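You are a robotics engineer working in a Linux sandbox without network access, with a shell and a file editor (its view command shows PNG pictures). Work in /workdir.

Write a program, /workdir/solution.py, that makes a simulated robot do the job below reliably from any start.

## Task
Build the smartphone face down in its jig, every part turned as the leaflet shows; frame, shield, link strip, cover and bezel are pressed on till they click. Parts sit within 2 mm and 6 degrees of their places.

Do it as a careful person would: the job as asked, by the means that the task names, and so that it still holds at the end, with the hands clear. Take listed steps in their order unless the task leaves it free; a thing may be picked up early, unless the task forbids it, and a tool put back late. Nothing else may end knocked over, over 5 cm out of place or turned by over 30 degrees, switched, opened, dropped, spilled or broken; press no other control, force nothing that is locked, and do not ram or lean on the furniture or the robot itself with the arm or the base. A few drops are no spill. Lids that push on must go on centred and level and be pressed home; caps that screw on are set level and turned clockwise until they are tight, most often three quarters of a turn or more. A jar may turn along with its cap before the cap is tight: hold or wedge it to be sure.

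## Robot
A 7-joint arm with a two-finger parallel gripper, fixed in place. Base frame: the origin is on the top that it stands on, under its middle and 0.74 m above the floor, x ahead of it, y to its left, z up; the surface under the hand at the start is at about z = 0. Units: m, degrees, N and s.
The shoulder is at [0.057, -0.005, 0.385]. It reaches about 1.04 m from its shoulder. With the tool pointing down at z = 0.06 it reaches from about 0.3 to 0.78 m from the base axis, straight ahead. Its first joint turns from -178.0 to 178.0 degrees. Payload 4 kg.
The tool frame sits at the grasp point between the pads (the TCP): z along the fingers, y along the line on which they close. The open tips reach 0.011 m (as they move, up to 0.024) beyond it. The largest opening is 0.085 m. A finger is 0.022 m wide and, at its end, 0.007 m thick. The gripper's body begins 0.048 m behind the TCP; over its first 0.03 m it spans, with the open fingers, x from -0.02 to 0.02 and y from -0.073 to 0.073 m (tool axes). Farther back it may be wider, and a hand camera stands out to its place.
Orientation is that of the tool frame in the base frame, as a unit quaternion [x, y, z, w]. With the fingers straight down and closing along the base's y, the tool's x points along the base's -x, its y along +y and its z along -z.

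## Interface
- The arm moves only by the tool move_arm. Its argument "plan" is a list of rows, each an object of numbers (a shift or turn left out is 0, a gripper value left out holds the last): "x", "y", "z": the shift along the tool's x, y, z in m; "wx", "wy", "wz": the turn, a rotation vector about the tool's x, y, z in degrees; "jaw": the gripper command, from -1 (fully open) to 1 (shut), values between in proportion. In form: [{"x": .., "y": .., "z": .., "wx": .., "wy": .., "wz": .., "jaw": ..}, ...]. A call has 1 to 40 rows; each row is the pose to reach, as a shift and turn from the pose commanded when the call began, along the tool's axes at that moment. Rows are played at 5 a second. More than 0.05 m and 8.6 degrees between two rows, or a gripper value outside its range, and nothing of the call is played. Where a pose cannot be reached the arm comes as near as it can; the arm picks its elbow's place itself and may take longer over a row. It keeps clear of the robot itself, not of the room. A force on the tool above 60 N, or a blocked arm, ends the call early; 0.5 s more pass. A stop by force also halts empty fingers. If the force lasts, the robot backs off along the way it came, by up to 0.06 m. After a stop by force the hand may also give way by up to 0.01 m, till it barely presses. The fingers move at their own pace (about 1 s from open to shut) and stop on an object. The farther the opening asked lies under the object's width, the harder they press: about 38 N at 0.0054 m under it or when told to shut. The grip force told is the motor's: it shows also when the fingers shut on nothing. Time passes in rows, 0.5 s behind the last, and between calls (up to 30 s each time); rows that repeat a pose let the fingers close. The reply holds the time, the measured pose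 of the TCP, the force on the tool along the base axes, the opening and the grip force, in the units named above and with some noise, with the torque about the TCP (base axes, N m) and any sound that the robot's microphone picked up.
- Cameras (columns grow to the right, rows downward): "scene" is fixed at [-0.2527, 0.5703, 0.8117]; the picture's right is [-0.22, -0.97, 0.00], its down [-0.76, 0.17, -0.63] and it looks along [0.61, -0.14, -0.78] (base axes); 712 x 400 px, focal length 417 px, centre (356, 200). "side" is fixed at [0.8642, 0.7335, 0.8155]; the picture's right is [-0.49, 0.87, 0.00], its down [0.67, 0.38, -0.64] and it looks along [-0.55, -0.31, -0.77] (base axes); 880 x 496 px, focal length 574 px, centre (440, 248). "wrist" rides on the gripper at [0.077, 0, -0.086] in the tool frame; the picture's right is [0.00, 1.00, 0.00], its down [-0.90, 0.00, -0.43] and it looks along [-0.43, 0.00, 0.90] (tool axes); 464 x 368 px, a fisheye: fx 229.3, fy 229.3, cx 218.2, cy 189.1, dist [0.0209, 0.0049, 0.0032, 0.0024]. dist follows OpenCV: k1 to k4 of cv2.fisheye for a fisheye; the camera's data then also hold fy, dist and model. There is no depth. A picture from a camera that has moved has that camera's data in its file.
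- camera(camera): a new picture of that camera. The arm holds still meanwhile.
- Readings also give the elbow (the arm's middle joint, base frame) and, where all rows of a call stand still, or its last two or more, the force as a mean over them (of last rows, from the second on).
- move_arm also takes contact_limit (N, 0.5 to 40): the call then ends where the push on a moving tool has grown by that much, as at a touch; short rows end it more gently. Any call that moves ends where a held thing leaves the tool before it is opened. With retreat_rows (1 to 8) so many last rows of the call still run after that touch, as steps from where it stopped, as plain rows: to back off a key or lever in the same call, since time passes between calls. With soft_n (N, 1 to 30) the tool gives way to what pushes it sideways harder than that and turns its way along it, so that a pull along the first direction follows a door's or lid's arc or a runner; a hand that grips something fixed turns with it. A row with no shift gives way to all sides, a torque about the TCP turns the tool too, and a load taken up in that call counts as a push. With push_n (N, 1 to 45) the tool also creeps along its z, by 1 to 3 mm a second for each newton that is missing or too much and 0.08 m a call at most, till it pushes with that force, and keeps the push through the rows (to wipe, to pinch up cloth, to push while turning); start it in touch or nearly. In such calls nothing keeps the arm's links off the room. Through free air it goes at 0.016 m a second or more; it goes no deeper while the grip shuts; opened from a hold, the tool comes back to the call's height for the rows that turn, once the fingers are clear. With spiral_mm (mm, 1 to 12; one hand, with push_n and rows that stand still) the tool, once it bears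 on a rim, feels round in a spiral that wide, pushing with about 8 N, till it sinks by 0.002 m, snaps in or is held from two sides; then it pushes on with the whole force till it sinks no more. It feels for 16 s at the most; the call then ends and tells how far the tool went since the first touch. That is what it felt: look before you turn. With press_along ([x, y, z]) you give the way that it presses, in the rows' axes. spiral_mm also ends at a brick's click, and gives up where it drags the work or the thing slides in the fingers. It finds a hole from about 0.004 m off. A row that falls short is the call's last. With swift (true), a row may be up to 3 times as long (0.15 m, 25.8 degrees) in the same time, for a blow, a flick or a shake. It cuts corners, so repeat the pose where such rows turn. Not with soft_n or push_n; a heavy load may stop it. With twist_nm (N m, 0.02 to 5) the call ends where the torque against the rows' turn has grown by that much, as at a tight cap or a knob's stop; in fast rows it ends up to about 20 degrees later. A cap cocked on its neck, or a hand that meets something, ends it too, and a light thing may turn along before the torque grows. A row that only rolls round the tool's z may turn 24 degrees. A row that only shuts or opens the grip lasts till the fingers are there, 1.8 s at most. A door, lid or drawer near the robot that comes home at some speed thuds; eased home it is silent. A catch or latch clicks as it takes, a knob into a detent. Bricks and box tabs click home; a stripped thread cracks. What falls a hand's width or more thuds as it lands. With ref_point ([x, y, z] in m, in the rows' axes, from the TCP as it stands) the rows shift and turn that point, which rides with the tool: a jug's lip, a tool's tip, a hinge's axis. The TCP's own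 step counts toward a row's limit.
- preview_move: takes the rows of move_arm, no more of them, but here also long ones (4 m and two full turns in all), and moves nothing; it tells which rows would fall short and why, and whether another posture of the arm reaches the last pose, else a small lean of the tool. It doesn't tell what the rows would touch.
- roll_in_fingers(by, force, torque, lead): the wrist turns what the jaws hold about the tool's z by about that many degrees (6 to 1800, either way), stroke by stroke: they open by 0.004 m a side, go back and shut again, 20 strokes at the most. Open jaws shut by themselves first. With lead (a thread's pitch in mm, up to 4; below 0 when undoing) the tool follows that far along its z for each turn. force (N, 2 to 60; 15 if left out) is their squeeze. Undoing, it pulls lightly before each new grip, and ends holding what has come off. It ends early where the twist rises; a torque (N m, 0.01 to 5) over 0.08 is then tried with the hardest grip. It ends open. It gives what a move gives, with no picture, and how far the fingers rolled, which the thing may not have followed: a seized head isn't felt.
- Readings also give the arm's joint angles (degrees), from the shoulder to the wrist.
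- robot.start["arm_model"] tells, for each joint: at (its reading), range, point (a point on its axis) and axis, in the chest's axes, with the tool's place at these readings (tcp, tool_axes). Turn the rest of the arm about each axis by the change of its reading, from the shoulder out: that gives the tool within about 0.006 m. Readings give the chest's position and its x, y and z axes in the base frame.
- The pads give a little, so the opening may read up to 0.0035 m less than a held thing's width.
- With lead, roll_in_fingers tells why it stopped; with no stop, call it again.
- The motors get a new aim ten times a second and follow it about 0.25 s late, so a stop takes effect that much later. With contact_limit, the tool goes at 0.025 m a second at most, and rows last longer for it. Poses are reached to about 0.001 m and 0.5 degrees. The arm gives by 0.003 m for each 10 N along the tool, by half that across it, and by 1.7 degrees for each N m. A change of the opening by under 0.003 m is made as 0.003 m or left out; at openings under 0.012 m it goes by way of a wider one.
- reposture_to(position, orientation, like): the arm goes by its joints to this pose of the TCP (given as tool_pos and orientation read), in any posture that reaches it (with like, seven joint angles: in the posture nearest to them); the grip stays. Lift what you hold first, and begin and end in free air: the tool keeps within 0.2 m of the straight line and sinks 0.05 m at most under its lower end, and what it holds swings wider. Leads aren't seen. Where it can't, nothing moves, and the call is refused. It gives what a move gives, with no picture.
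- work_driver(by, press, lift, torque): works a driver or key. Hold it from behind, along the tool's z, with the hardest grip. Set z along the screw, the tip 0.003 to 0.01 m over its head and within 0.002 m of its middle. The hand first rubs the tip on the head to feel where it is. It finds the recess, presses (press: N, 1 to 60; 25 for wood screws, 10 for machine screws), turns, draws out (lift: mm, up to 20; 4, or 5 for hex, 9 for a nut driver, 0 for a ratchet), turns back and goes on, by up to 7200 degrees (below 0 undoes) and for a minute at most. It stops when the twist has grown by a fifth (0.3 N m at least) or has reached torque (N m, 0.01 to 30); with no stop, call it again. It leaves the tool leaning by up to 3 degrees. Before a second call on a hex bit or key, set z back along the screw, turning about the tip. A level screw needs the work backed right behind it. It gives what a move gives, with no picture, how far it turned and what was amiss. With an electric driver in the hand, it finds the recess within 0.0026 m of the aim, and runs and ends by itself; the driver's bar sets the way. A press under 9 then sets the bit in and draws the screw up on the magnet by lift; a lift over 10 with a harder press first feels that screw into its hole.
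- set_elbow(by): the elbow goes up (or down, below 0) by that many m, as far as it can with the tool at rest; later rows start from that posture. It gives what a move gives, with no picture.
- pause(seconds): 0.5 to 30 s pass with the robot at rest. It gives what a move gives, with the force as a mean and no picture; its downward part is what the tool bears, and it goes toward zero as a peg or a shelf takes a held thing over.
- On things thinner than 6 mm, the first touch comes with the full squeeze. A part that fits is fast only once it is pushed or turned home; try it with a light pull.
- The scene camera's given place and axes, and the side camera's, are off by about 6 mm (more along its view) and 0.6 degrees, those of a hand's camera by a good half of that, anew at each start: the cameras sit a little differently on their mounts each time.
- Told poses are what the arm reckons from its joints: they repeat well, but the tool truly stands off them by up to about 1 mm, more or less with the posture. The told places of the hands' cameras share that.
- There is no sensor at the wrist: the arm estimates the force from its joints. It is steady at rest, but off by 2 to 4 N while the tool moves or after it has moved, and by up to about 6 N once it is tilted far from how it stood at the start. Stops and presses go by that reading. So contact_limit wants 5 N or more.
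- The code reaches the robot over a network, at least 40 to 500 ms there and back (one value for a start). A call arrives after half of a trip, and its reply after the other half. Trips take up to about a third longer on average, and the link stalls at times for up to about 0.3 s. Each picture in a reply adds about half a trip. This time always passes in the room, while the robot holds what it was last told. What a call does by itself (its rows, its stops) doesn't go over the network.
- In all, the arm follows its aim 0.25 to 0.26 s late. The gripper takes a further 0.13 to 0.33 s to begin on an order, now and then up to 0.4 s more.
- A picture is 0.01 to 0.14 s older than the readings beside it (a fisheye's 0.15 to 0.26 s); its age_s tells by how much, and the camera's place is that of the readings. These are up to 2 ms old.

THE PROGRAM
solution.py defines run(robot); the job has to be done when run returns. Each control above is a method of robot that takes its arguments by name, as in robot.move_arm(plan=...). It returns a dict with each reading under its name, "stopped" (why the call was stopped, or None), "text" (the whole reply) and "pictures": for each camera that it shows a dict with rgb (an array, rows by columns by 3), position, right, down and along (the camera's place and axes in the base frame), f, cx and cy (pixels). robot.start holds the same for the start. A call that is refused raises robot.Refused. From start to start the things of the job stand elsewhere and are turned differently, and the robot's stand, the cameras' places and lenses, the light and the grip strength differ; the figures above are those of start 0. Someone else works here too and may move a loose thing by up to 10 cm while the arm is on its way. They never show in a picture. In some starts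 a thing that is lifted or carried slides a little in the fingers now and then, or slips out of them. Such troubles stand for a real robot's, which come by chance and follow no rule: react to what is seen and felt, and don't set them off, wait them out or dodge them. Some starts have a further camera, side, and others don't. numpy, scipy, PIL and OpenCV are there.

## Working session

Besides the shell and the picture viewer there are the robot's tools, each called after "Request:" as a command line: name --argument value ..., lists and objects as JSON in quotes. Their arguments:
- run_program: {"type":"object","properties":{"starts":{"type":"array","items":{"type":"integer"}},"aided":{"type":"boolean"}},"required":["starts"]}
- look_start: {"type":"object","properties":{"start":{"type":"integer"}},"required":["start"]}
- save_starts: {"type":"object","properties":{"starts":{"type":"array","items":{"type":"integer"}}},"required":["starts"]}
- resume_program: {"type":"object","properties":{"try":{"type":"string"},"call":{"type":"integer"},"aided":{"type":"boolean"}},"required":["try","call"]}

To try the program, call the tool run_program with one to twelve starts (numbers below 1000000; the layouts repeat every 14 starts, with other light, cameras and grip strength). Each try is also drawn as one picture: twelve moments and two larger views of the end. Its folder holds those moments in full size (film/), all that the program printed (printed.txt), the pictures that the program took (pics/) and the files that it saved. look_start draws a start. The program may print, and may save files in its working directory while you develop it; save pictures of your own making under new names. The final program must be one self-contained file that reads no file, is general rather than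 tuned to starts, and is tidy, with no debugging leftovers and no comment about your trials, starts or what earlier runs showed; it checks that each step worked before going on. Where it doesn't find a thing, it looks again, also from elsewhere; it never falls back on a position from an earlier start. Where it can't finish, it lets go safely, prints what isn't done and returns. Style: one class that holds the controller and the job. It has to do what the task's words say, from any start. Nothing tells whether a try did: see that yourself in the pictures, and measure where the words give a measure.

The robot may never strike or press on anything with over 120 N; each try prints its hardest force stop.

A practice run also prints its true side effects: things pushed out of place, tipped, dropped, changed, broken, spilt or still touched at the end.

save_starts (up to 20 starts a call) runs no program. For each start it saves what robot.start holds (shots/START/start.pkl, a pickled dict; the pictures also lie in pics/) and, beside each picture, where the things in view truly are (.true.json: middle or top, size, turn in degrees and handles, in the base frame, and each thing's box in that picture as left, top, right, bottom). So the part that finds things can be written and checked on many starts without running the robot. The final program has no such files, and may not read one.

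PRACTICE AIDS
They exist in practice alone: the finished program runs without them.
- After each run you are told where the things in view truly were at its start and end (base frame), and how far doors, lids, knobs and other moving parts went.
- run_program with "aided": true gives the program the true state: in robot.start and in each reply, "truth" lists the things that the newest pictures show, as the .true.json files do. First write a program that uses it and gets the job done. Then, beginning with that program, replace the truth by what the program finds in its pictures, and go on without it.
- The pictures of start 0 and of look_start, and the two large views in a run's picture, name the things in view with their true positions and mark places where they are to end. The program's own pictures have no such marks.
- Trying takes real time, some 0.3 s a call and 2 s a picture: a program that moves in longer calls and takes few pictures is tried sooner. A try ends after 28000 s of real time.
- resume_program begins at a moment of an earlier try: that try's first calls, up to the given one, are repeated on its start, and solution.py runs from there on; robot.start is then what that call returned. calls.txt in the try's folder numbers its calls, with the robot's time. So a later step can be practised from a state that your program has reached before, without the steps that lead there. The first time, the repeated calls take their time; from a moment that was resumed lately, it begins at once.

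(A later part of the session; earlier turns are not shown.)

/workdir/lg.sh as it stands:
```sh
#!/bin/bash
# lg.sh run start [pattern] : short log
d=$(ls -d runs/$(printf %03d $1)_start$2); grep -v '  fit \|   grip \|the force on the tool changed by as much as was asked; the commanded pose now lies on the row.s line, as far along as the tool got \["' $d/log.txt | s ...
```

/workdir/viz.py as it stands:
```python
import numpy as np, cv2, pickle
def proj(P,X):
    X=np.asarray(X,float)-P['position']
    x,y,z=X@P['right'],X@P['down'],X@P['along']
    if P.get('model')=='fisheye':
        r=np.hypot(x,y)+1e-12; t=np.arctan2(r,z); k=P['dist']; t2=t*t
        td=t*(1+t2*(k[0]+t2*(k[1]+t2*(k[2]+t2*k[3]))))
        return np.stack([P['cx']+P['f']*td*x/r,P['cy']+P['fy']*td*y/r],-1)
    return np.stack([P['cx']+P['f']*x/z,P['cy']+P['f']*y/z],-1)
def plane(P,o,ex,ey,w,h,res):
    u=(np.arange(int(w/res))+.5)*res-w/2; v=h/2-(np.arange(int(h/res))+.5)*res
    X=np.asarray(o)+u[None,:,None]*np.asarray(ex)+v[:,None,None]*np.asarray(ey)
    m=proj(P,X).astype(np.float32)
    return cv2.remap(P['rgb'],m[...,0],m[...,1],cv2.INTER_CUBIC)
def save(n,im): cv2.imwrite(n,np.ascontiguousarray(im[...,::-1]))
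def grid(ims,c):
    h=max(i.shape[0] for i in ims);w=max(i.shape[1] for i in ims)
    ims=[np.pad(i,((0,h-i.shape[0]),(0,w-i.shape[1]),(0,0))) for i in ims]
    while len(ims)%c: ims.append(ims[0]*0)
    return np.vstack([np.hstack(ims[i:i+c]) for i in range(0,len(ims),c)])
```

View /workdir/start0/pics/000_side.png

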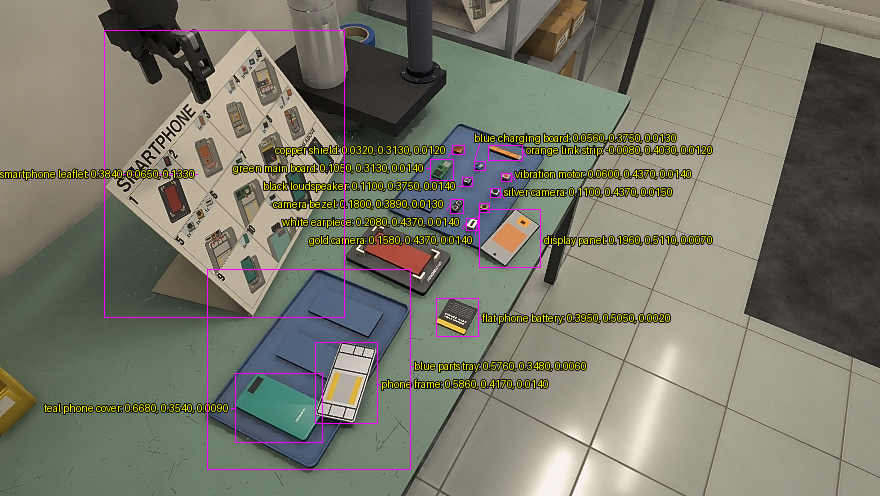

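View /workdir/tmp/l1.png

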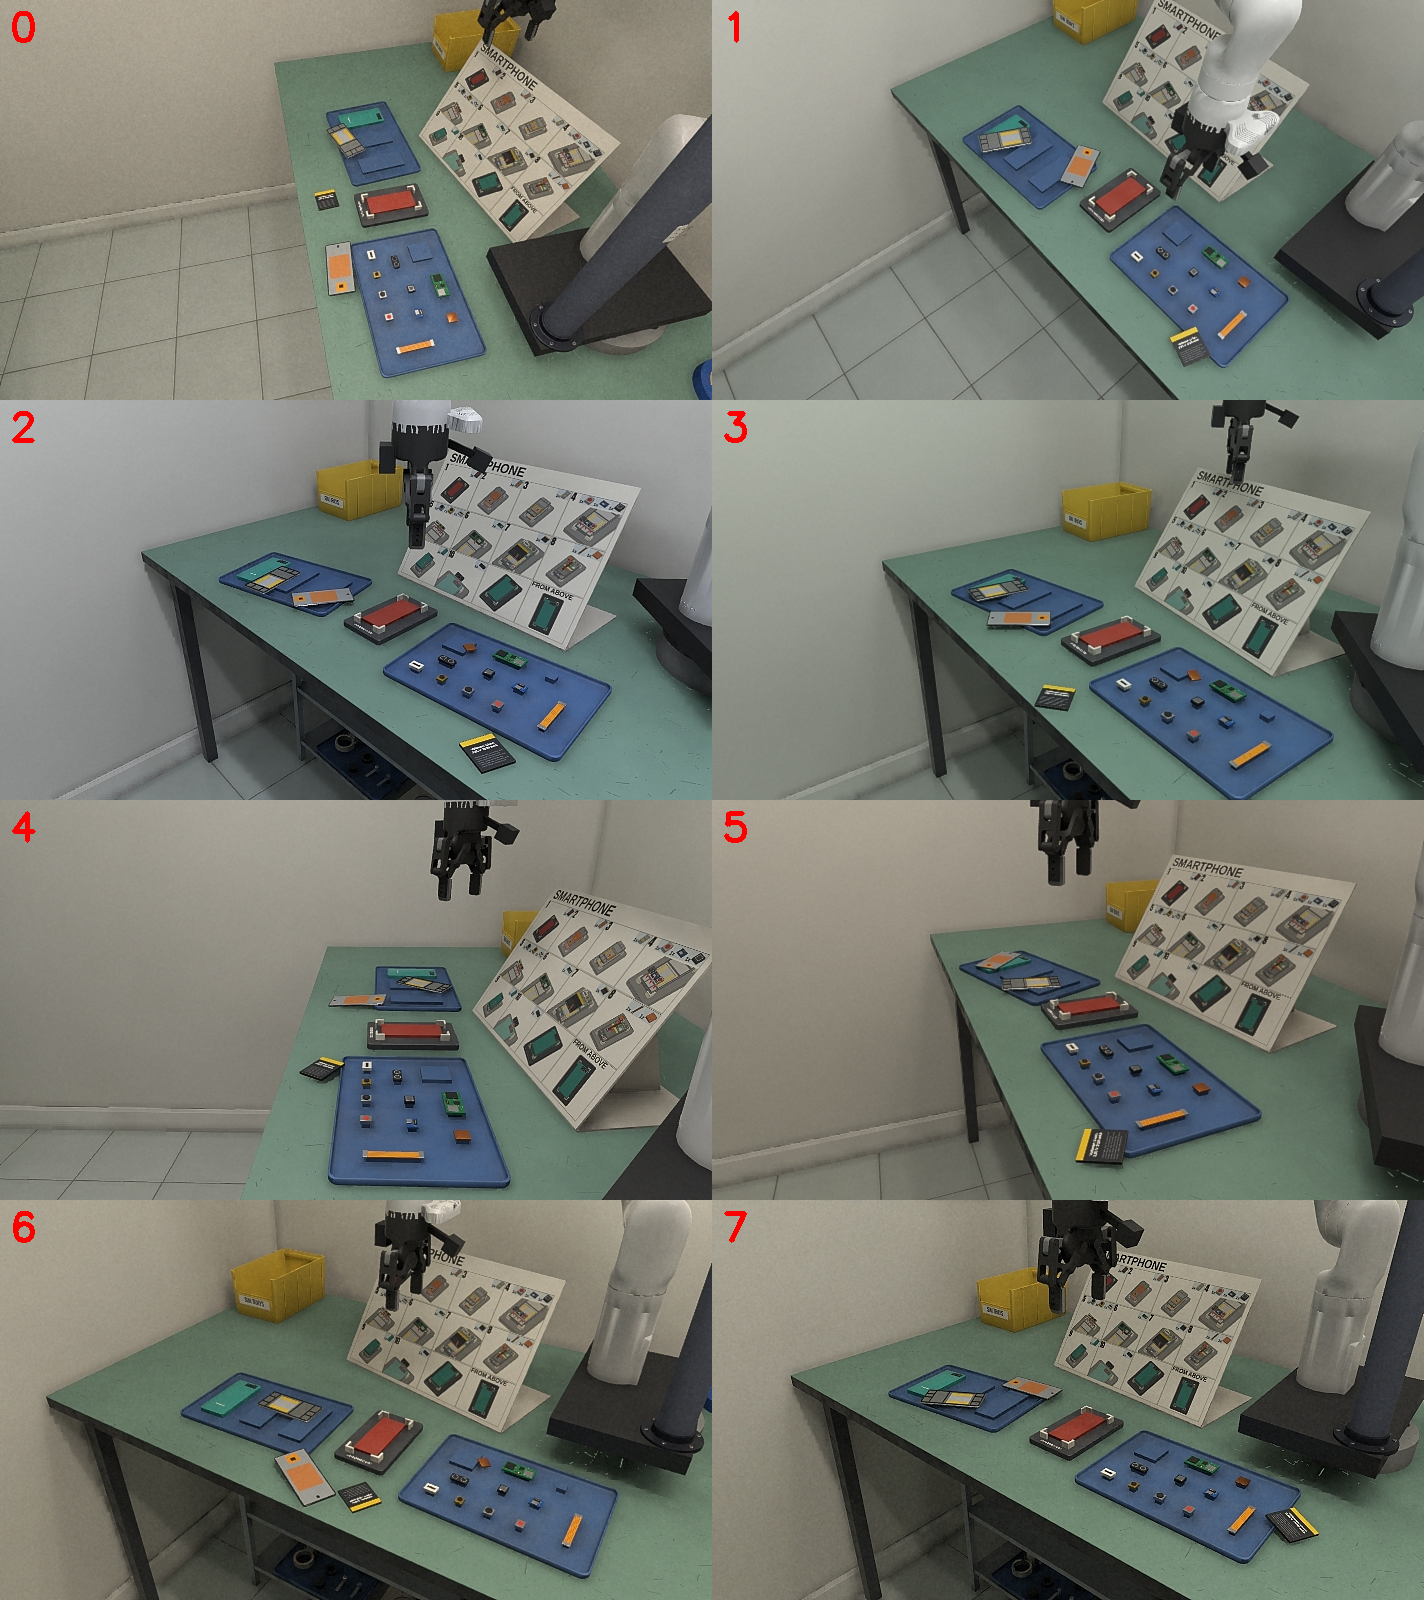

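View /workdir/tmp/l2.png

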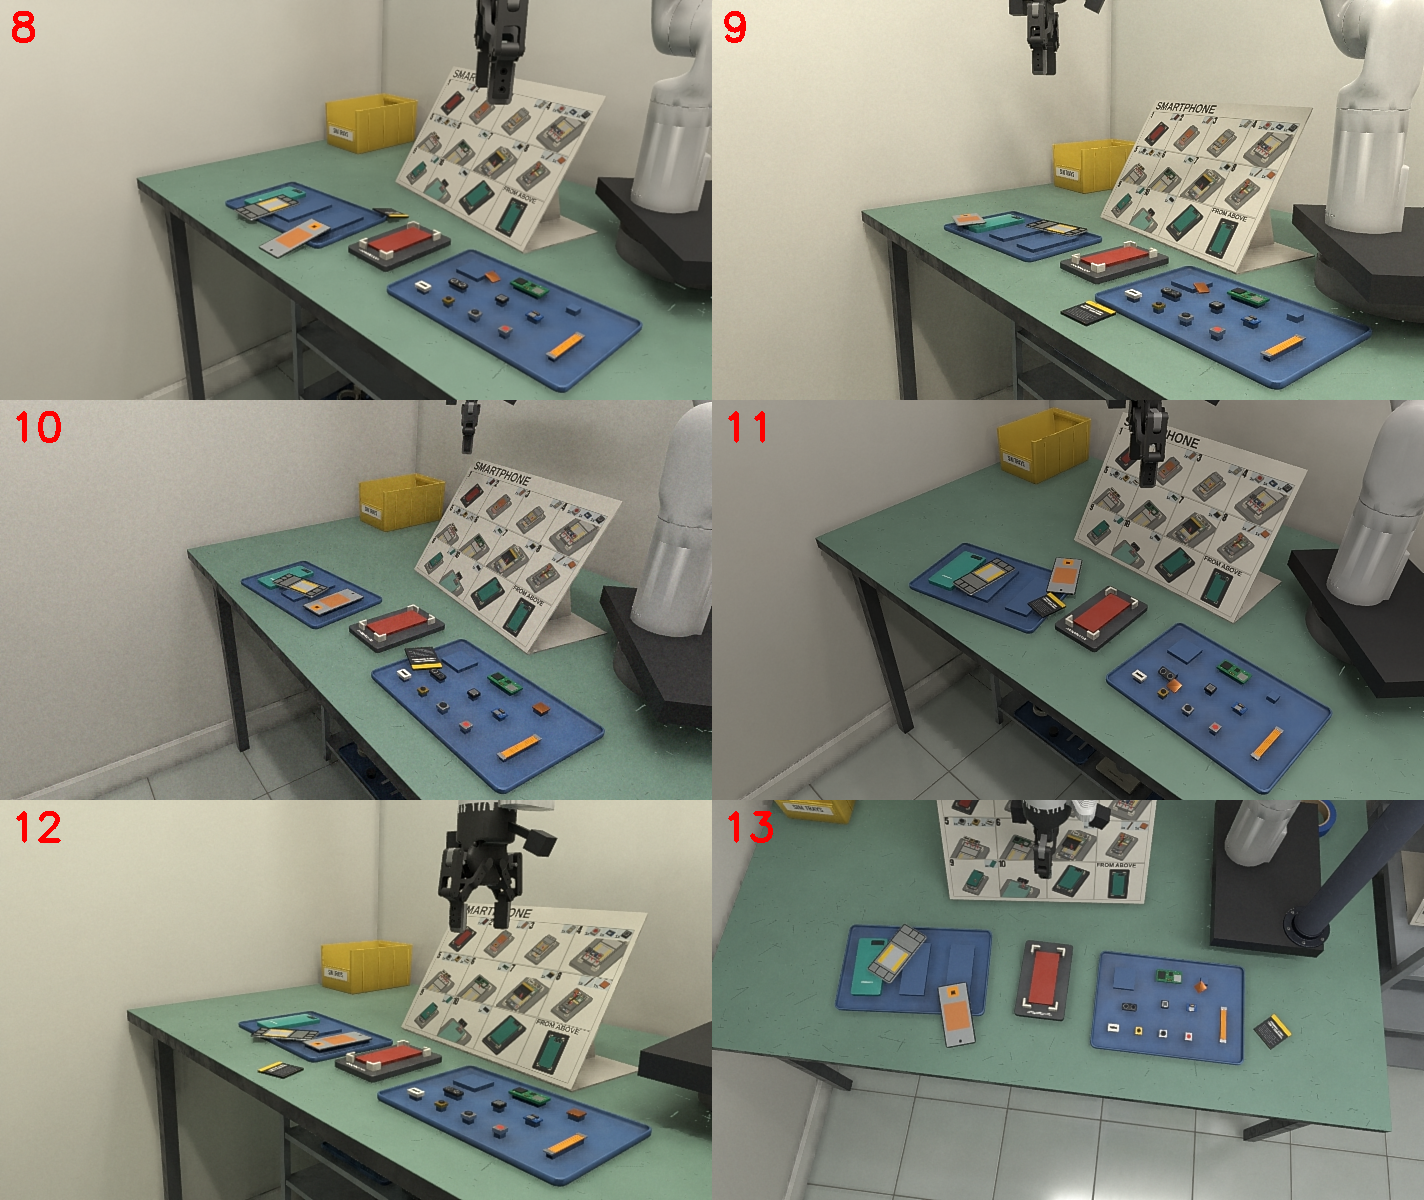

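```bash
cd /workdir; cat e_x2.py; cat lt.sh; ./lt.sh 023 9 | tail -60; ls runs/023_start9 runs/023_start9/* | head -60
```

```text
K={(13.7, 25.1, -24.1, 107.7, 13.1, 49.9, 135.6): ['charging board', 'main board'], (22.2, 33.2, 50.6, 86.0, -26.2, 73.2, -148.5): ['charging board', 'main board', 'shield'], (67.8, 35.9, -5.5, 82.9, 3.7, 61.4, 106.0): ['motor', 'charging board', 'loudspeaker', 'silver camera', 'gold camera', 'earpiece', 'main board', 'battery', 'shield'], (-32.7, 45.4, -62.0, 94.1, 43.0, 67.4, 140.2): ['battery'], (26.8, 25.9, 58.4, 95.4, -23.1, 71.8, -143.6): ['charging board', 'main board', 'battery', 'shield'], (46.8, 23.4, -7.9, 107.8, 4.1, 49.1, 123.3): ['main board']}

KEY={'link strip':'strip','frame':'frame','shield':'shield'}
def run(robot):
    b=Dev.make(robot,STATE)
    parts=min(K.items(),key=lambda kv:np.abs(np.array(kv[0])-robot.start['joint angles']).sum())[1]
    b.log('PARTS',parts)
    def press(name,place=(0,0),force=30):
        b.open_to(0); n0=b.snaps
        pose=b.poses[name]
        top=b.models[name]['shape'][b.top_plate(b.models[name],np.array([place]))[0],5]
        point=b.apply(pose,np.r_[place,top])+(0,0,b.tip_reach(0))
        tools=[b.pose(point,(0,0,b.yaw_of(pose)+turn))@FACE_DOWN for turn in np.arange(4)*np.pi/2]
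        tool=min((t for t in tools if b.reaches(t)),key=lambda t:np.linalg.norm(b.gap(b.tool,t)[1]))
        b.travel(tool); b.glide(b.shifted(tool,(0,0,.003)),step=.008,rest=2); tr(b,KEY[name])
        for dz in (0,1,2,3,4.5,6,8,10,12,14,16,18,20,22):
            side=np.clip(.8*(tool[:3,3]-b.tool[:3,3])[:2],-MM,MM)
            b.glide(b.pose(np.r_[b.aim[:2,3]+side,tool[2,3]-dz*MM],b.turn_of(tool)),step=MM,rest=3)
            b.log('pressed',name,dz,np.round((b.tool[:3,3]-tool[:3,3])*1e3,1),round((b.tool[2,3]-b.tip_reach(0))*1e3,1),b.force.round(1),b.snaps-n0); tr(b,KEY[name])
            if b.snaps>n0 or b.force[2]>48: break
        b.glide(b.shifted(tool,(0,0,.003)),step=2*MM); tr(b,KEY[name])
        b.glide(b.lifted(b.aim),step=.008)
    b.press=press
    try:
        b.quiet=1; b.prepare(); b.quiet=0
        for n in ['display','frame']+parts+['link strip']:
            b.log('=====',n); b.install(n); b.command('pause',seconds=.5); b.checkpoint(n)
    except Exception: traceback.print_exc()
#!/bin/bash
W=230 ./lg.sh $1 $2 | sed "s/'name': //; s/^\[[^]]*\]//; s/'centre': //; s/'foot_top_z': //" | tr -d "'{}" | awk '/pressed/{printf "%s",$0; next}{print}'
runs/023_start9/calls.txt
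runs/023_start9/ck_0092_display.pkl
runs/023_start9/ck_0162_frame.pkl
runs/023_start9/ck_0201_charging_board.pkl
runs/023_start9/ck_0245_main_board.pkl
runs/023_start9/ck_0321_shield.pkl
runs/023_start9/ck_0401_link_strip.pkl
runs/023_start9/film.png
runs/023_start9/log.txt
runs/023_start9/printed.txt
runs/023_start9/solution.py
runs/023_start9/trace.txt
runs/023_start9/v0002.pkl
runs/023_start9/v0003.pkl
runs/023_start9/v0005.pkl
runs/023_start9/v0008.pkl
runs/023_start9/v0011.pkl
runs/023_start9/v0014.pkl
runs/023_start9/v0017.pkl
runs/023_start9/v0020.pkl
runs/023_start9/v0023.pkl
runs/023_start9/v0026.pkl
runs/023_start9/v0036.pkl
runs/023_start9/v0039.pkl
runs/023_start9/v0042.pkl
runs/023_start9/v0045.pkl
runs/023_start9/v0048.pkl
runs/023_start9/v0049.pkl
runs/023_start9/v0050.pkl
runs/023_start9/v0053.pkl
runs/023_start9/v0056.pkl
runs/023_start9/v0060.pkl
runs/023_start9/v0074.pkl
runs/023_start9/v0077.pkl
runs/023_start9/v0081.pkl
runs/023_start9/v0088.pkl
runs/023_start9/v0091.pkl
runs/023_start9/v0096.pkl
runs/023_start9/v0099.pkl
runs/023_start9/v0103.pkl
runs/023_start9/v0113.pkl
runs/023_start9/v0116.pkl
runs/023_start9/v0120.pkl
runs/023_start9/v0127.pkl
runs/023_start9/v0130.pkl
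runs/023_start9/v0158.pkl
runs/023_start9/v0161.pkl
runs/023_start9/v0165.pkl
runs/023_start9/v0168.pkl
runs/023_start9/v0173.pkl
runs/023_start9/v0183.pkl
runs/023_start9/v0186.pkl
runs/023_start9/v0190.pkl
runs/023_start9/v0197.pkl
runs/023_start9/v0200.pkl
runs/023_start9/v0207.pkl
runs/023_start9/v0210.pkl
runs/023_start9/v0215.pkl
runs/023_start9/v0225.pkl
runs/023_start9/v0228.pklls: cannot access 'runs/019_start9': No such file or directory
grep: /log.txt: No such file or directory
tail: cannot open '/printed.txt' for reading: No such file or directory
```

```bash
cd /workdir; cat lg.sh; ls runs/003_start0 runs/003_start0/pics runs/005_start0 runs/005_start0/pics runs/002_start13 runs/002_start13/pics pics 2>/dev/null | tr '\n' ' '; cat sh.py
```

```text
#!/bin/bash
# lg.sh run start [pattern] : short log
d=$(ls -d runs/$(printf %03d $1)_start$2); grep -v '  fit \|   grip \|the force on the tool changed by as much as was asked; the commanded pose now lies on the row.s line, as far along as the tool got \["' $d/log.txt | sed 's/np.float64//g; s/np.int64//g; s/array//g; s/  */ /g; s/stopped in row \([0-9]*\): the force on the tool changed[^[]*/row\1 /' | cut -c1-${W:-190}; tail -${T:-3} $d/printed.txt
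pics:  runs/002_start13: pics  runs/002_start13/pics: 000_scene.json 000_scene.png 000_side.json 000_side.png 000_wrist.json 000_wrist.png  runs/003_start0: calls.txt film film.png leaf0.pkl leaf1.pkl leaf10.pkl leaf11.pkl leaf2.pkl leaf3.pkl leaf4.pkl leaf5.pkl leaf6.pkl leaf7.pkl leaf8.pkl leaf9.pkl pics printed.txt solution.py  runs/003_start0/pics: 000_scene.json 000_scene.png 000_side.json 000_side.png 000_wrist.json 000_wrist.png 005_wrist.json 005_wrist.png 007_wrist.json 007_wrist.png 009_wrist.json 009_wrist.png 011_wrist.json 011_wrist.png 014_wrist.json 014_wrist.png 016_wrist.json 016_wrist.png 018_wrist.json 018_wrist.png 020_wrist.json 020_wrist.png 023_wrist.json 023_wrist.png 025_wrist.json 025_wrist.png 027_wrist.json 027_wrist.png 029_wrist.json 029_wrist.png  runs/005_start0: battery0.pkl battery1.pkl board0.pkl board1.pkl calls.txt cover0.pkl cover1.pkl cover2.pkl display0.pkl display1.pkl ear0.pkl ear1.pkl film film.png frame0.pkl frame1.pkl frame2.pkl frame3.pkl jig0.pkl jig1.pkl jig10.pkl jig11.pkl jig2.pkl jig3.pkl jig4.pkl jig5.pkl jig6.pkl jig7.pkl jig8.pkl jig9.pkl motor0.pkl motor1.pkl pics printed.txt shield0.pkl shield1.pkl silver0.pkl silver1.pkl solution.py strip0.pkl strip1.pkl  runs/005_start0/pics: 000_scene.json 000_scene.png 000_side.json 000_side.png 000_wrist.json 000_wrist.png 005_wrist.json 005_wrist.png 008_wrist.json 008_wrist.png 012_wrist.json 012_wrist.png 015_wrist.json 015_wrist.png 019_wrist.json 019_wrist.png 022_wrist.json 022_wrist.png 026_wrist.json 026_wrist.png 029_wrist.json 029_wrist.png 033_wrist.json 033_wrist.png 036_wrist.json 036_wrist.png 040_wrist.json 040_wrist.png 043_wrist.json 043_wrist.png 048_wrist.json 048_wrist.png 053_wrist.json 053_wrist.png 057_wrist.json 057_wrist.png 062_wrist.json 062_wrist.png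 067_wrist.json 067_wrist.png 072_wrist.json 072_wrist.png 076_wrist.json 076_wrist.png 081_wrist.json 081_wrist.png 085_wrist.json 085_wrist.png 090_wrist.json 090_wrist.png 095_wrist.json 095_wrist.png 100_wrist.json 100_wrist.png 104_wrist.json 104_wrist.png 109_wrist.json 109_wrist.png 114_wrist.json 114_wrist.png 119_wrist.json 119_wrist.png 124_wrist.json 124_wrist.png 129_wrist.json 129_wrist.png 133_wrist.json 133_wrist.png 138_wrist.json 138_wrist.png 142_wrist.json 142_wrist.png 147_wrist.json 147_wrist.png 151_wrist.json 151_wrist.png """sh.py run ids... : raw wrist pictures side by side"""
from off2 import *
run=sys.argv[1]; run=tuple(map(int,run.split(':'))) if ':' in run else int(run)
ims=[]
for i in map(int,sys.argv[2:]):
    im=cv2.resize(raw(run,i)['picture']['rgb'],None,fx=1.4,fy=1.4,interpolation=cv2.INTER_CUBIC); cv2.putText(im,str(i),(5,25),0,.8,(255,255,0),2); ims.append(im)
save('tmp/a.png',grid(ims,min(3,len(ims))))
```

```bash
cd /workdir; python3 - <<'E'
import cv2,numpy as np
ids=['014','016','018','020']
ims=[cv2.resize(cv2.imread(f'runs/003_start0/pics/{i}_wrist.png'),None,fx=1.7,fy=1.7,interpolation=cv2.INTER_CUBIC) for i in ids]
cv2.imwrite('tmp/a.png',np.vstack([np.hstack(ims[:2]),np.hstack(ims[2:])]))
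E
```

```text
(no output)
```

View /workdir/tmp/a.png

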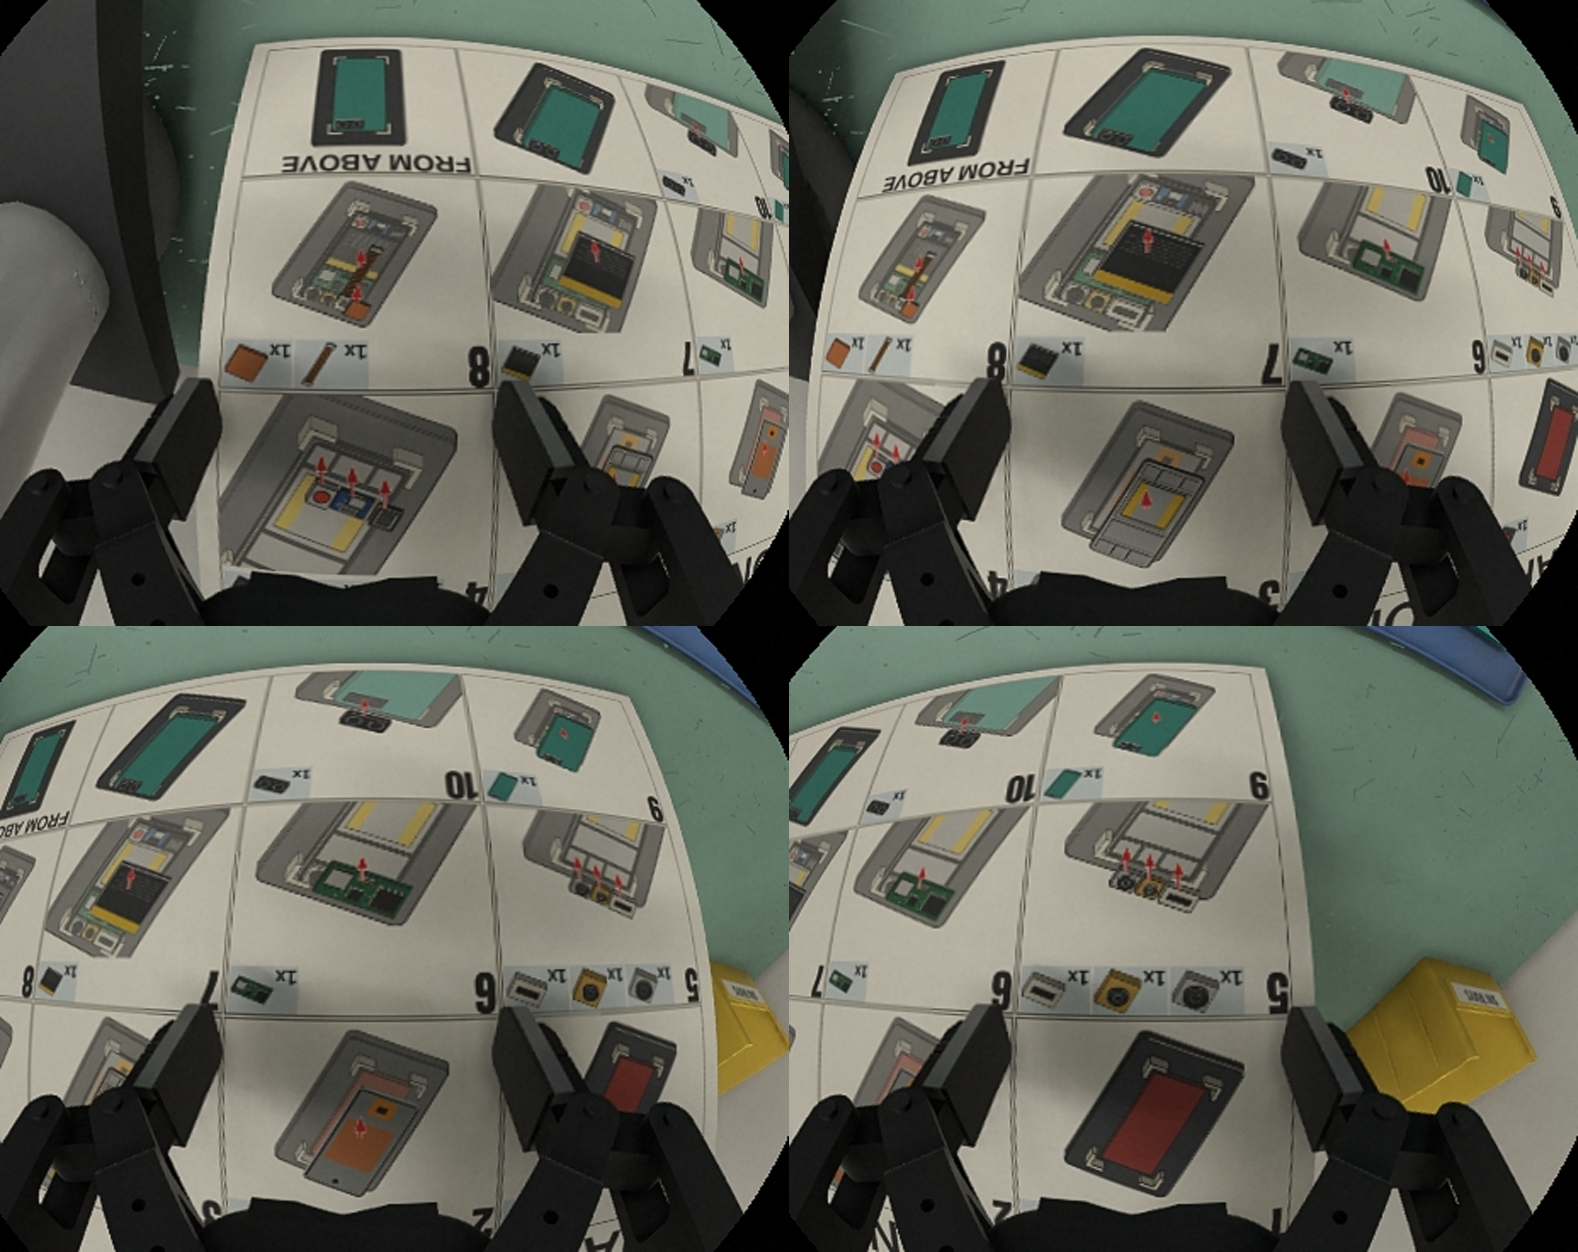

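```bash
cd /workdir; python3 - <<'E'
import cv2,numpy as np
im=cv2.imread('runs/003_start0/pics/014_wrist.png')
a=cv2.resize(im[100:235,125:290][::-1,::-1],None,fx=7,fy=7,interpolation=cv2.INTER_CUBIC)
cv2.imwrite('tmp/a.png',a)
E
./lt.sh 23 9 | sed -n '/=====.*shield/,$p' | cut -c1-200
```

```text
 ===== shield
 RATING shield 0.9419501081960666
 PLAN shield [286.16, 46.42, 8.42] [119.4, 28.0, -7.1] cost: (4.7645), width: (0.0195), bite: (0.001), drop: (0.0006), way: ([ 0. , 0. , 30. , 0. , -0.2028])
 at grip [0.04, 0.13, -0.4] [0.1, 0.0, -0.0]
 closed [-0.01, 0.07, -0.47] [0.1, 0.0, -0.0] 0.0195 6.2 [ 2.63 -0.44 -2.31]
 above 0.002100000000000004 [0.1, 0.23, 3.14] [-0.2, 0.0, 0.1]
 down [-0.32, -0.46, 1.18] [-0.2, 0.0, 0.1] [ 0.67 -1.47 3.08]
 CHECK shield [-0.24, 0.13, 1.71] [-1.7, 4.6, -0.7] 0.9446970731342033 0.8732789945602417
 TRUE copper shield, [0.412, -0.091, 0.033], yaw: 135.0, tilt: 0, [0.032, 0.034]
 pressed shield 0 [ 0.3 -0.3 0.5] 34.5 [-0.4 -0.9 -0.8] 0 TRUE copper shield, [0.412, -0.091, 0.033], yaw: 135.0, tilt: 0, [0.032, 0.034]
 pressed shield 1 [ 0.1 0.4 -0. ] 34.0 [-0.1 -2. 1.2] 0 TRUE copper shield, [0.412, -0.091, 0.033], yaw: 135.0, tilt: 0, [0.031, 0.034]
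 pressed shield 2 [ 0.1 0.4 -0.2] 33.8 [-0.4 -1.8 3.7] 0 TRUE copper shield, [0.412, -0.091, 0.033], yaw: 135.0, tilt: 0, [0.031, 0.034]
 pressed shield 3 [ 0.4 0. -0.5] 33.5 [-1.1 -0.8 5.8] 0 TRUE copper shield, [0.412, -0.091, 0.032], yaw: 135.0, tilt: 0, [0.031, 0.034]
 pressed shield 4.5 [ 0.4 -0.2 -0.6] 33.4 [-0.6 -1.3 8. ] 0 TRUE copper shield, [0.412, -0.091, 0.032], yaw: 135.0, tilt: 0, [0.031, 0.034]
 pressed shield 6 [ 0.5 -0.2 -0.8] 33.2 [-1. -1.3 10.4] 0 TRUE copper shield, [0.412, -0.091, 0.032], yaw: 135.0, tilt: 0, [0.031, 0.034]
 ! move_arm None [heard: snap]
 pressed shield 8 [ 0.1 -0.6 -1.7] 32.3 [-1.3 -1.6 12.6] 1 TRUE copper shield, [0.412, -0.091, 0.031], yaw: 135.0, tilt: 0, [0.03, 0.033]
 TRUE copper shield, [0.411, -0.091, 0.032], yaw: 135.0, tilt: 0, [0.03, 0.033]
 CHECK shield [0.2, 0.37, 0.63] [-0.8, 0.8, -2.1] 0.9174157380574295 0.8009258103370667
 ===== link strip
 RATING link strip 0.8359182885893568
 PLAN link strip [207.91, 220.94, 11.0] [135.0, -0.0, 0.0] cost: (0.292), width: (0.01), bite: (0.003), drop: (0), way: ([90. , 0. , 0. , 0. , -3.3])
 at grip [-0.03, -0.03, -0.02] [-0.3, 0.1, -0.2]
 closed [0.04, 0.05, -0.02] [0.2, 0.1, -0.2] 0.0099 9.5 [ 0.31 -0.09 -1.24]
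 above 0.0032814388252244246 [-0.07, -0.06, 4.44] [0.0, 0.2, 0.0]
 down [-0.25, -0.01, 0.44] [-0.1, 0.2, 0.2] [-0.33 0.59 1.08]
 CHECK link strip [-0.33, 0.22, 1.69] [-0.1, 1.4, 0.4] 0.9420833928144577 0.58674298048929
 TRUE orange link strip, [0.43, -0.05, 0.033], yaw: 135.0, tilt: 0, [0.032, 0.034]
 pressed link strip 0 [0.1 0.3 0.6] 33.6 [-1.1 -1.6 -1.9] 0 TRUE orange link strip, [0.43, -0.05, 0.033], yaw: 135.0, tilt: 0, [0.032, 0.034]
 pressed link strip 1 [ 0.2 0.1 -0.5] 32.5 [-1. -0.9 -0.9] 0 TRUE orange link strip, [0.43, -0.05, 0.032], yaw: 134.0, tilt: 0, [0.031, 0.033]
 pressed link strip 2 [ 0.4 -0.6 -1.1] 31.9 [-1.4 0.1 1. ] 0 TRUE orange link strip, [0.43, -0.05, 0.031], yaw: 135.0, tilt: 0, [0.03, 0.033]
 pressed link strip 3 [ 0.7 -0.2 -1.3] 31.7 [-1.4 -0.7 3.1] 0 TRUE orange link strip, [0.431, -0.05, 0.031], yaw: 135.0, tilt: 0, [0.03, 0.033]
 pressed link strip 4.5 [ 0.5 -0.1 -1.5] 31.5 [-0.9 -0.6 5.2] 0 TRUE orange link strip, [0.43, -0.049, 0.031], yaw: 135.0, tilt: 0, [0.03, 0.033]
 pressed link strip 6 [ 0.1 0.1 -1.6] 31.4 [-0.1 -0.4 7.5] 0 TRUE orange link strip, [0.43, -0.049, 0.031], yaw: 135.0, tilt: 0, [0.03, 0.033]
 pressed link strip 8 [ 0.6 -0.3 -1.9] 31.1 [-1.6 0.6 12.3] 0 TRUE orange link strip, [0.43, -0.05, 0.031], yaw: 135.0, tilt: 0, [0.03, 0.032]
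 pressed link strip 10 [ 0.6 -0.1 -2.2] 30.8 [-1.4 -0.2 16.7] 0 TRUE orange link strip, [0.43, -0.05, 0.031], yaw: 135.0, tilt: 0, [0.029, 0.032]
 pressed link strip 12 [ 0.6 -0.1 -2.3] 30.7 [-1.2 0.1 21.2] 0 TRUE orange link strip, [0.431, -0.05, 0.031], yaw: 135.0, tilt: 0, [0.029, 0.032]
 pressed link strip 14 [ 0.8 -0.2 -2.4] 30.6 [-2. 0.1 26. ] 0 TRUE orange link strip, [0.431, -0.05, 0.031], yaw: 135.0, tilt: 0, [0.029, 0.032]
 pressed link strip 16 [ 0.7 -0.1 -2.5] 30.5 [-1.4 -1.1 28. ] 0 TRUE orange link strip, [0.431, -0.05, 0.031], yaw: 135.0, tilt: 0, [0.029, 0.032]
 pressed link strip 18 [ 0.6 -0.1 -2.6] 30.4 [-1.2 -0.8 32.5] 0 TRUE orange link strip, [0.431, -0.05, 0.031], yaw: 135.0, tilt: 0, [0.029, 0.032]
 pressed link strip 20 [ 0.7 -0. -2.7] 30.3 [-1.9 -0.8 37.1] 0 TRUE orange link strip, [0.431, -0.05, 0.031], yaw: 135.0, tilt: 0, [0.029, 0.032]
 pressed link strip 22 [ 0.9 -0.1 -2.6] 30.4 [-1.7 -0.5 41.5] 0 TRUE orange link strip, [0.431, -0.05, 0.03], yaw: 135.0, tilt: 0, [0.029, 0.032]
 TRUE orange link strip, [0.429, -0.049, 0.033], yaw: 134.0, tilt: 0, [0.032, 0.034]
 CHECK link strip [0.06, -0.58, 1.6] [-0.4, 1.6, 0.4] 0.9386040371183307 0.5989081204625737
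```

View /workdir/tmp/a.png

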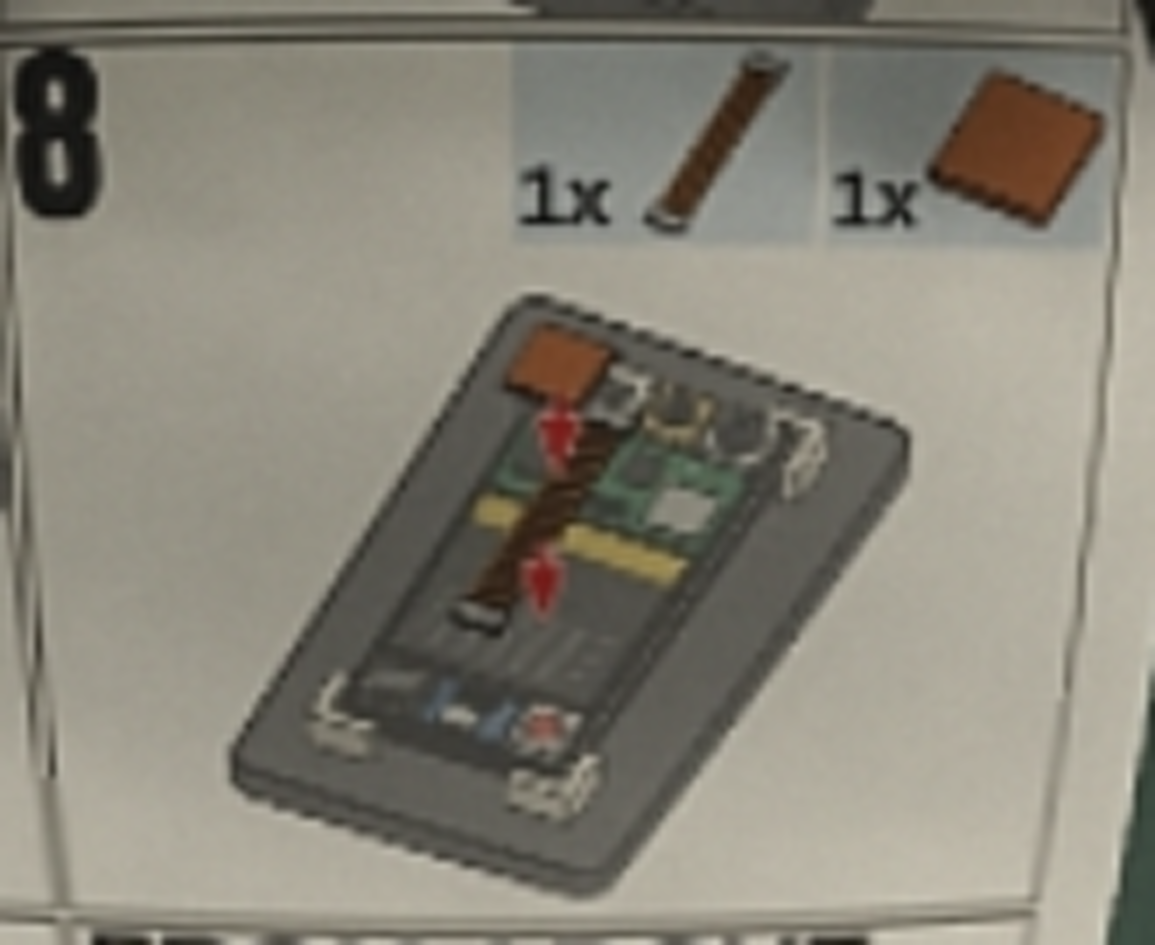

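```bash
cd /workdir; ./lt.sh 23 23 | sed -n '/=====.*link/,$p' | cut -c1-250; grep -n 'link strip' runs/023_start23/log.txt | cut -c1-200 | tail; tail -8 runs/023_start23/trace.txt | cut -c1-260; cat off2.py | head -40
```

```text
 ===== link strip
 RATING link strip 0.7056691587621323
 PLAN link strip [208.83, 219.71, 11.2] [135.1, 0.0, -0.0] cost: (8.1898), width: (0.01), bite: (0.0), drop: (0.0024), way: ([90. , 5.634 , 0. , 0. , -0.3351])
 at grip [-0.26, -0.03, 0.1] [-0.2, 0.1, -0.0]
 closed [-0.26, 0.54, -1.5] [-0.1, 0.1, -0.0] 0.0076 2.2 [ 1.12 -0.18 2.07]
  File "solution.py", line 923, in take
    raise Trouble(fthe fingers missed the name)
<run_path>.Trouble: the fingers missed the link strip
105:[209 t310.1] ===== link strip
106:[218 t329.1]   fit link strip [215, 218] (8, 8, 8, 20, 20, 12) [208.86, 219.7, 11.23] [135.1, 1.1, -0.2] 0.99 
107:[218 t329.1]   fit link strip [215, 218] (2, 2, 2, 0.05, 0.05, 3) [208.83, 219.71, 11.2] [135.1, 0.0, -0.0] 0.99 
108:[218 t329.1]   fit link strip [215, 218] (8, 8, 8, 20, 20, 12) [208.86, 219.7, 11.23] [135.1, 1.1, -0.2] 0.99 
109:[218 t329.1]   fit link strip [215, 218] (2, 2, 2, 0.05, 0.05, 3) [208.83, 219.71, 11.2] [135.1, 0.0, -0.0] 0.99 
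110:[218 t329.1] RATING link strip 0.7056691587621323
111:[218 t329.1] PLAN link strip [208.83, 219.71, 11.2] [135.1, 0.0, -0.0] {'cost': np.float64(8.1898), 'width': np.float64(0.01), 'bite': np.float64(0.0), 'drop': np.float64(0.0024), 'way': array([90
112:[223 t341.9]   fit link strip [215, 218, 223] (8, 8, 8, 20, 20, 12) [208.9, 219.75, 11.19] [135.1, 0.7, -0.2] 1.0 
113:[223 t341.9]   fit link strip [215, 218, 223] (2, 2, 2, 0.05, 0.05, 3) [208.88, 219.76, 11.14] [135.1, 0.0, -0.0] 1.0 
217 329.1 pause 0 {'seconds': 0.5} [242.0, 178.5, 58.6] [-99.9, 0.2, -0.0] w 0.0848 0.0 F [-1.25, 2.24, 0.7] q [18.0, 53.4, -36.1, 141.9, 107.1, 29.6, -70.9] None []
219 333.9 move_arm 1 {} [242.0, 178.5, 58.6] [-99.9, 0.2, -0.0] w 0.0176 0.0 F [-1.26, 2.24, 0.68] q [18.0, 53.4, -36.1, 141.9, 107.1, 29.6, -70.9] None []
220 334.9 move_arm 2 {} [243.0, 178.7, 72.3] [-99.9, 0.2, 0.1] w 0.0176 0.0 F [0.8, -0.4, -0.6] q [18.3, 49.9, -35.8, 141.9, 101.9, 27.1, -66.2] None []
221 340.8 reposture_to 0 {} [204.7, 215.5, 72.0] [-134.7, 0.1, 0.0] w 0.0176 0.1 F [-1.3, 0.0, -0.4] q [56.1, 42.5, 0.2, 142.1, 0.3, -4.6, -11.0] None []
222 341.9 pause 0 {'seconds': 0.5} [204.7, 215.5, 71.9] [-134.7, 0.1, 0.0] w 0.0176 0.0 F [-1.25, 0.03, -0.46] q [56.1, 42.5, 0.2, 142.1, 0.3, -4.6, -11.0] None []
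224 343.3 move_arm 3 {} [204.6, 215.2, 43.2] [-134.7, -0.0, 0.1] w 0.0176 0.2 F [0.0, 0.7, 1.6] q [56.1, 48.9, 0.2, 141.7, 0.3, -10.6, -11.0] None []
225 345.5 move_arm 8 {'contact_limit': 7} [204.7, 215.6, 35.0] [-134.7, 0.1, 0.0] w 0.0176 0.0 F [0.48, 0.25, 0.42] q [56.1, 50.5, 0.2, 141.5, 0.2, -12.1, -11.0] None []
226 346.7 move_arm 1 {} [205.1, 215.2, 36.6] [-134.8, 0.1, 0.0] w 0.0076 2.2 F [1.12, -0.18, 2.07] q [56.1, 50.3, 0.2, 141.5, 0.2, -11.9, -10.9] None []
import pickle,glob,json,numpy as np,cv2,time,sys,os
os.chdir('/workdir')
exec(compile(''.join(open(f).read() for f in sorted(glob.glob('src/*.py'))),'src','exec'))
from viz import save,grid
from truth import truth
class R0:
    class Refused(Exception): pass
    def __init__(s,n=0): s.start=pickle.load(open(f'shots/{n}/start.pkl','rb'))
def new(n=0): return PhoneBuilder(R0(n))
def rd(run): return sorted(glob.glob(f"runs/{run[0]:03d}_start{run[1]}" if isinstance(run,tuple) else f"runs/{int(run):03d}_*"))[0]
def raw(run,i): return pickle.load(open(f'{rd(run)}/v{i:04d}.pkl','rb'))
def ids(run): return [int(f[-8:-4]) for f in sorted(glob.glob(f'{rd(run)}/v*.pkl'))]
def lv(b,run,i,state=False):
    o=raw(run,i)
    if state: b.mount,b.poses,b.held,b.grip,b.done=o['mount'],dict(o['poses']),o['held'],o['grip'],o['done']; b.tool=o['tool']; b.width=o['width']
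    v=b.view_of(o['picture'],b.hand_boxes(o['tool'],o['width']) if o['hand'] else None); v['id']=i; v['tool']=o['tool']
    return v
def fmt(T): return f"{np.round(T[:3,3]*1e3,2).tolist()} {Rotation.from_matrix(T[:3,:3]).as_euler('ZYX',degrees=True).round(1).tolist()}"
def draw(b,name,T,v,scale=4,pad=14,bodies=()):
    pts,g,f,w,t=b.match_edges(name,T,v,2,bodies)
    allp=b.project(v,b.apply(T,b.models[name]['points']))[0]
    lo=np.maximum(allp.min(0)-pad,0).astype(int); hi=np.minimum(allp.max(0)+pad,v['rgb'].shape[1::-1]).astype(int)
    if (hi<=lo).any(): return np.zeros((10,10,3),np.uint8)
    if scale>20: scale=scale/(hi-lo).max()
    im=cv2.resize(v['rgb'][lo[1]:hi[1],lo[0]:hi[0]],None,fx=scale,fy=scale,interpolation=cv2.INTER_CUBIC)
    for u,ff,ww in zip(b.project(v,pts)[0],f,w):
        c=(0,255,0) if abs(ff)<.8 and ww>.1 else (255,0,255)
        cv2.circle(im,tuple(np.round(((u-lo+.5)*scale-.5)*16).astype(int)),14,c,-1,cv2.LINE_AA,4)
    return im
```

Request:
save_starts --starts '[34,37,48,51,62,65,76,79,90,93]'

```text
shots/34: start.pkl, pics/000_scene.true.json, pics/000_wrist.true.json, pics/000_side.true.json
shots/37: start.pkl, pics/000_scene.true.json, pics/000_wrist.true.json, pics/000_side.true.json
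shots/48: start.pkl, pics/000_scene.true.json, pics/000_wrist.true.json, pics/000_side.true.json
shots/51: start.pkl, pics/000_scene.true.json, pics/000_wrist.true.json, pics/000_side.true.json
shots/62: start.pkl, pics/000_scene.true.json, pics/000_wrist.true.json, pics/000_side.true.json
shots/65: start.pkl, pics/000_scene.true.json, pics/000_wrist.true.json, pics/000_side.true.json
shots/76: start.pkl, pics/000_scene.true.json, pics/000_wrist.true.json, pics/000_side.true.json
shots/79: start.pkl, pics/000_scene.true.json, pics/000_wrist.true.json, pics/000_side.true.json
shots/90: start.pkl, pics/000_scene.true.json, pics/000_wrist.true.json, pics/000_side.true.json
shots/93: start.pkl, pics/000_scene.true.json, pics/000_wrist.true.json, pics/000_side.true.json
```

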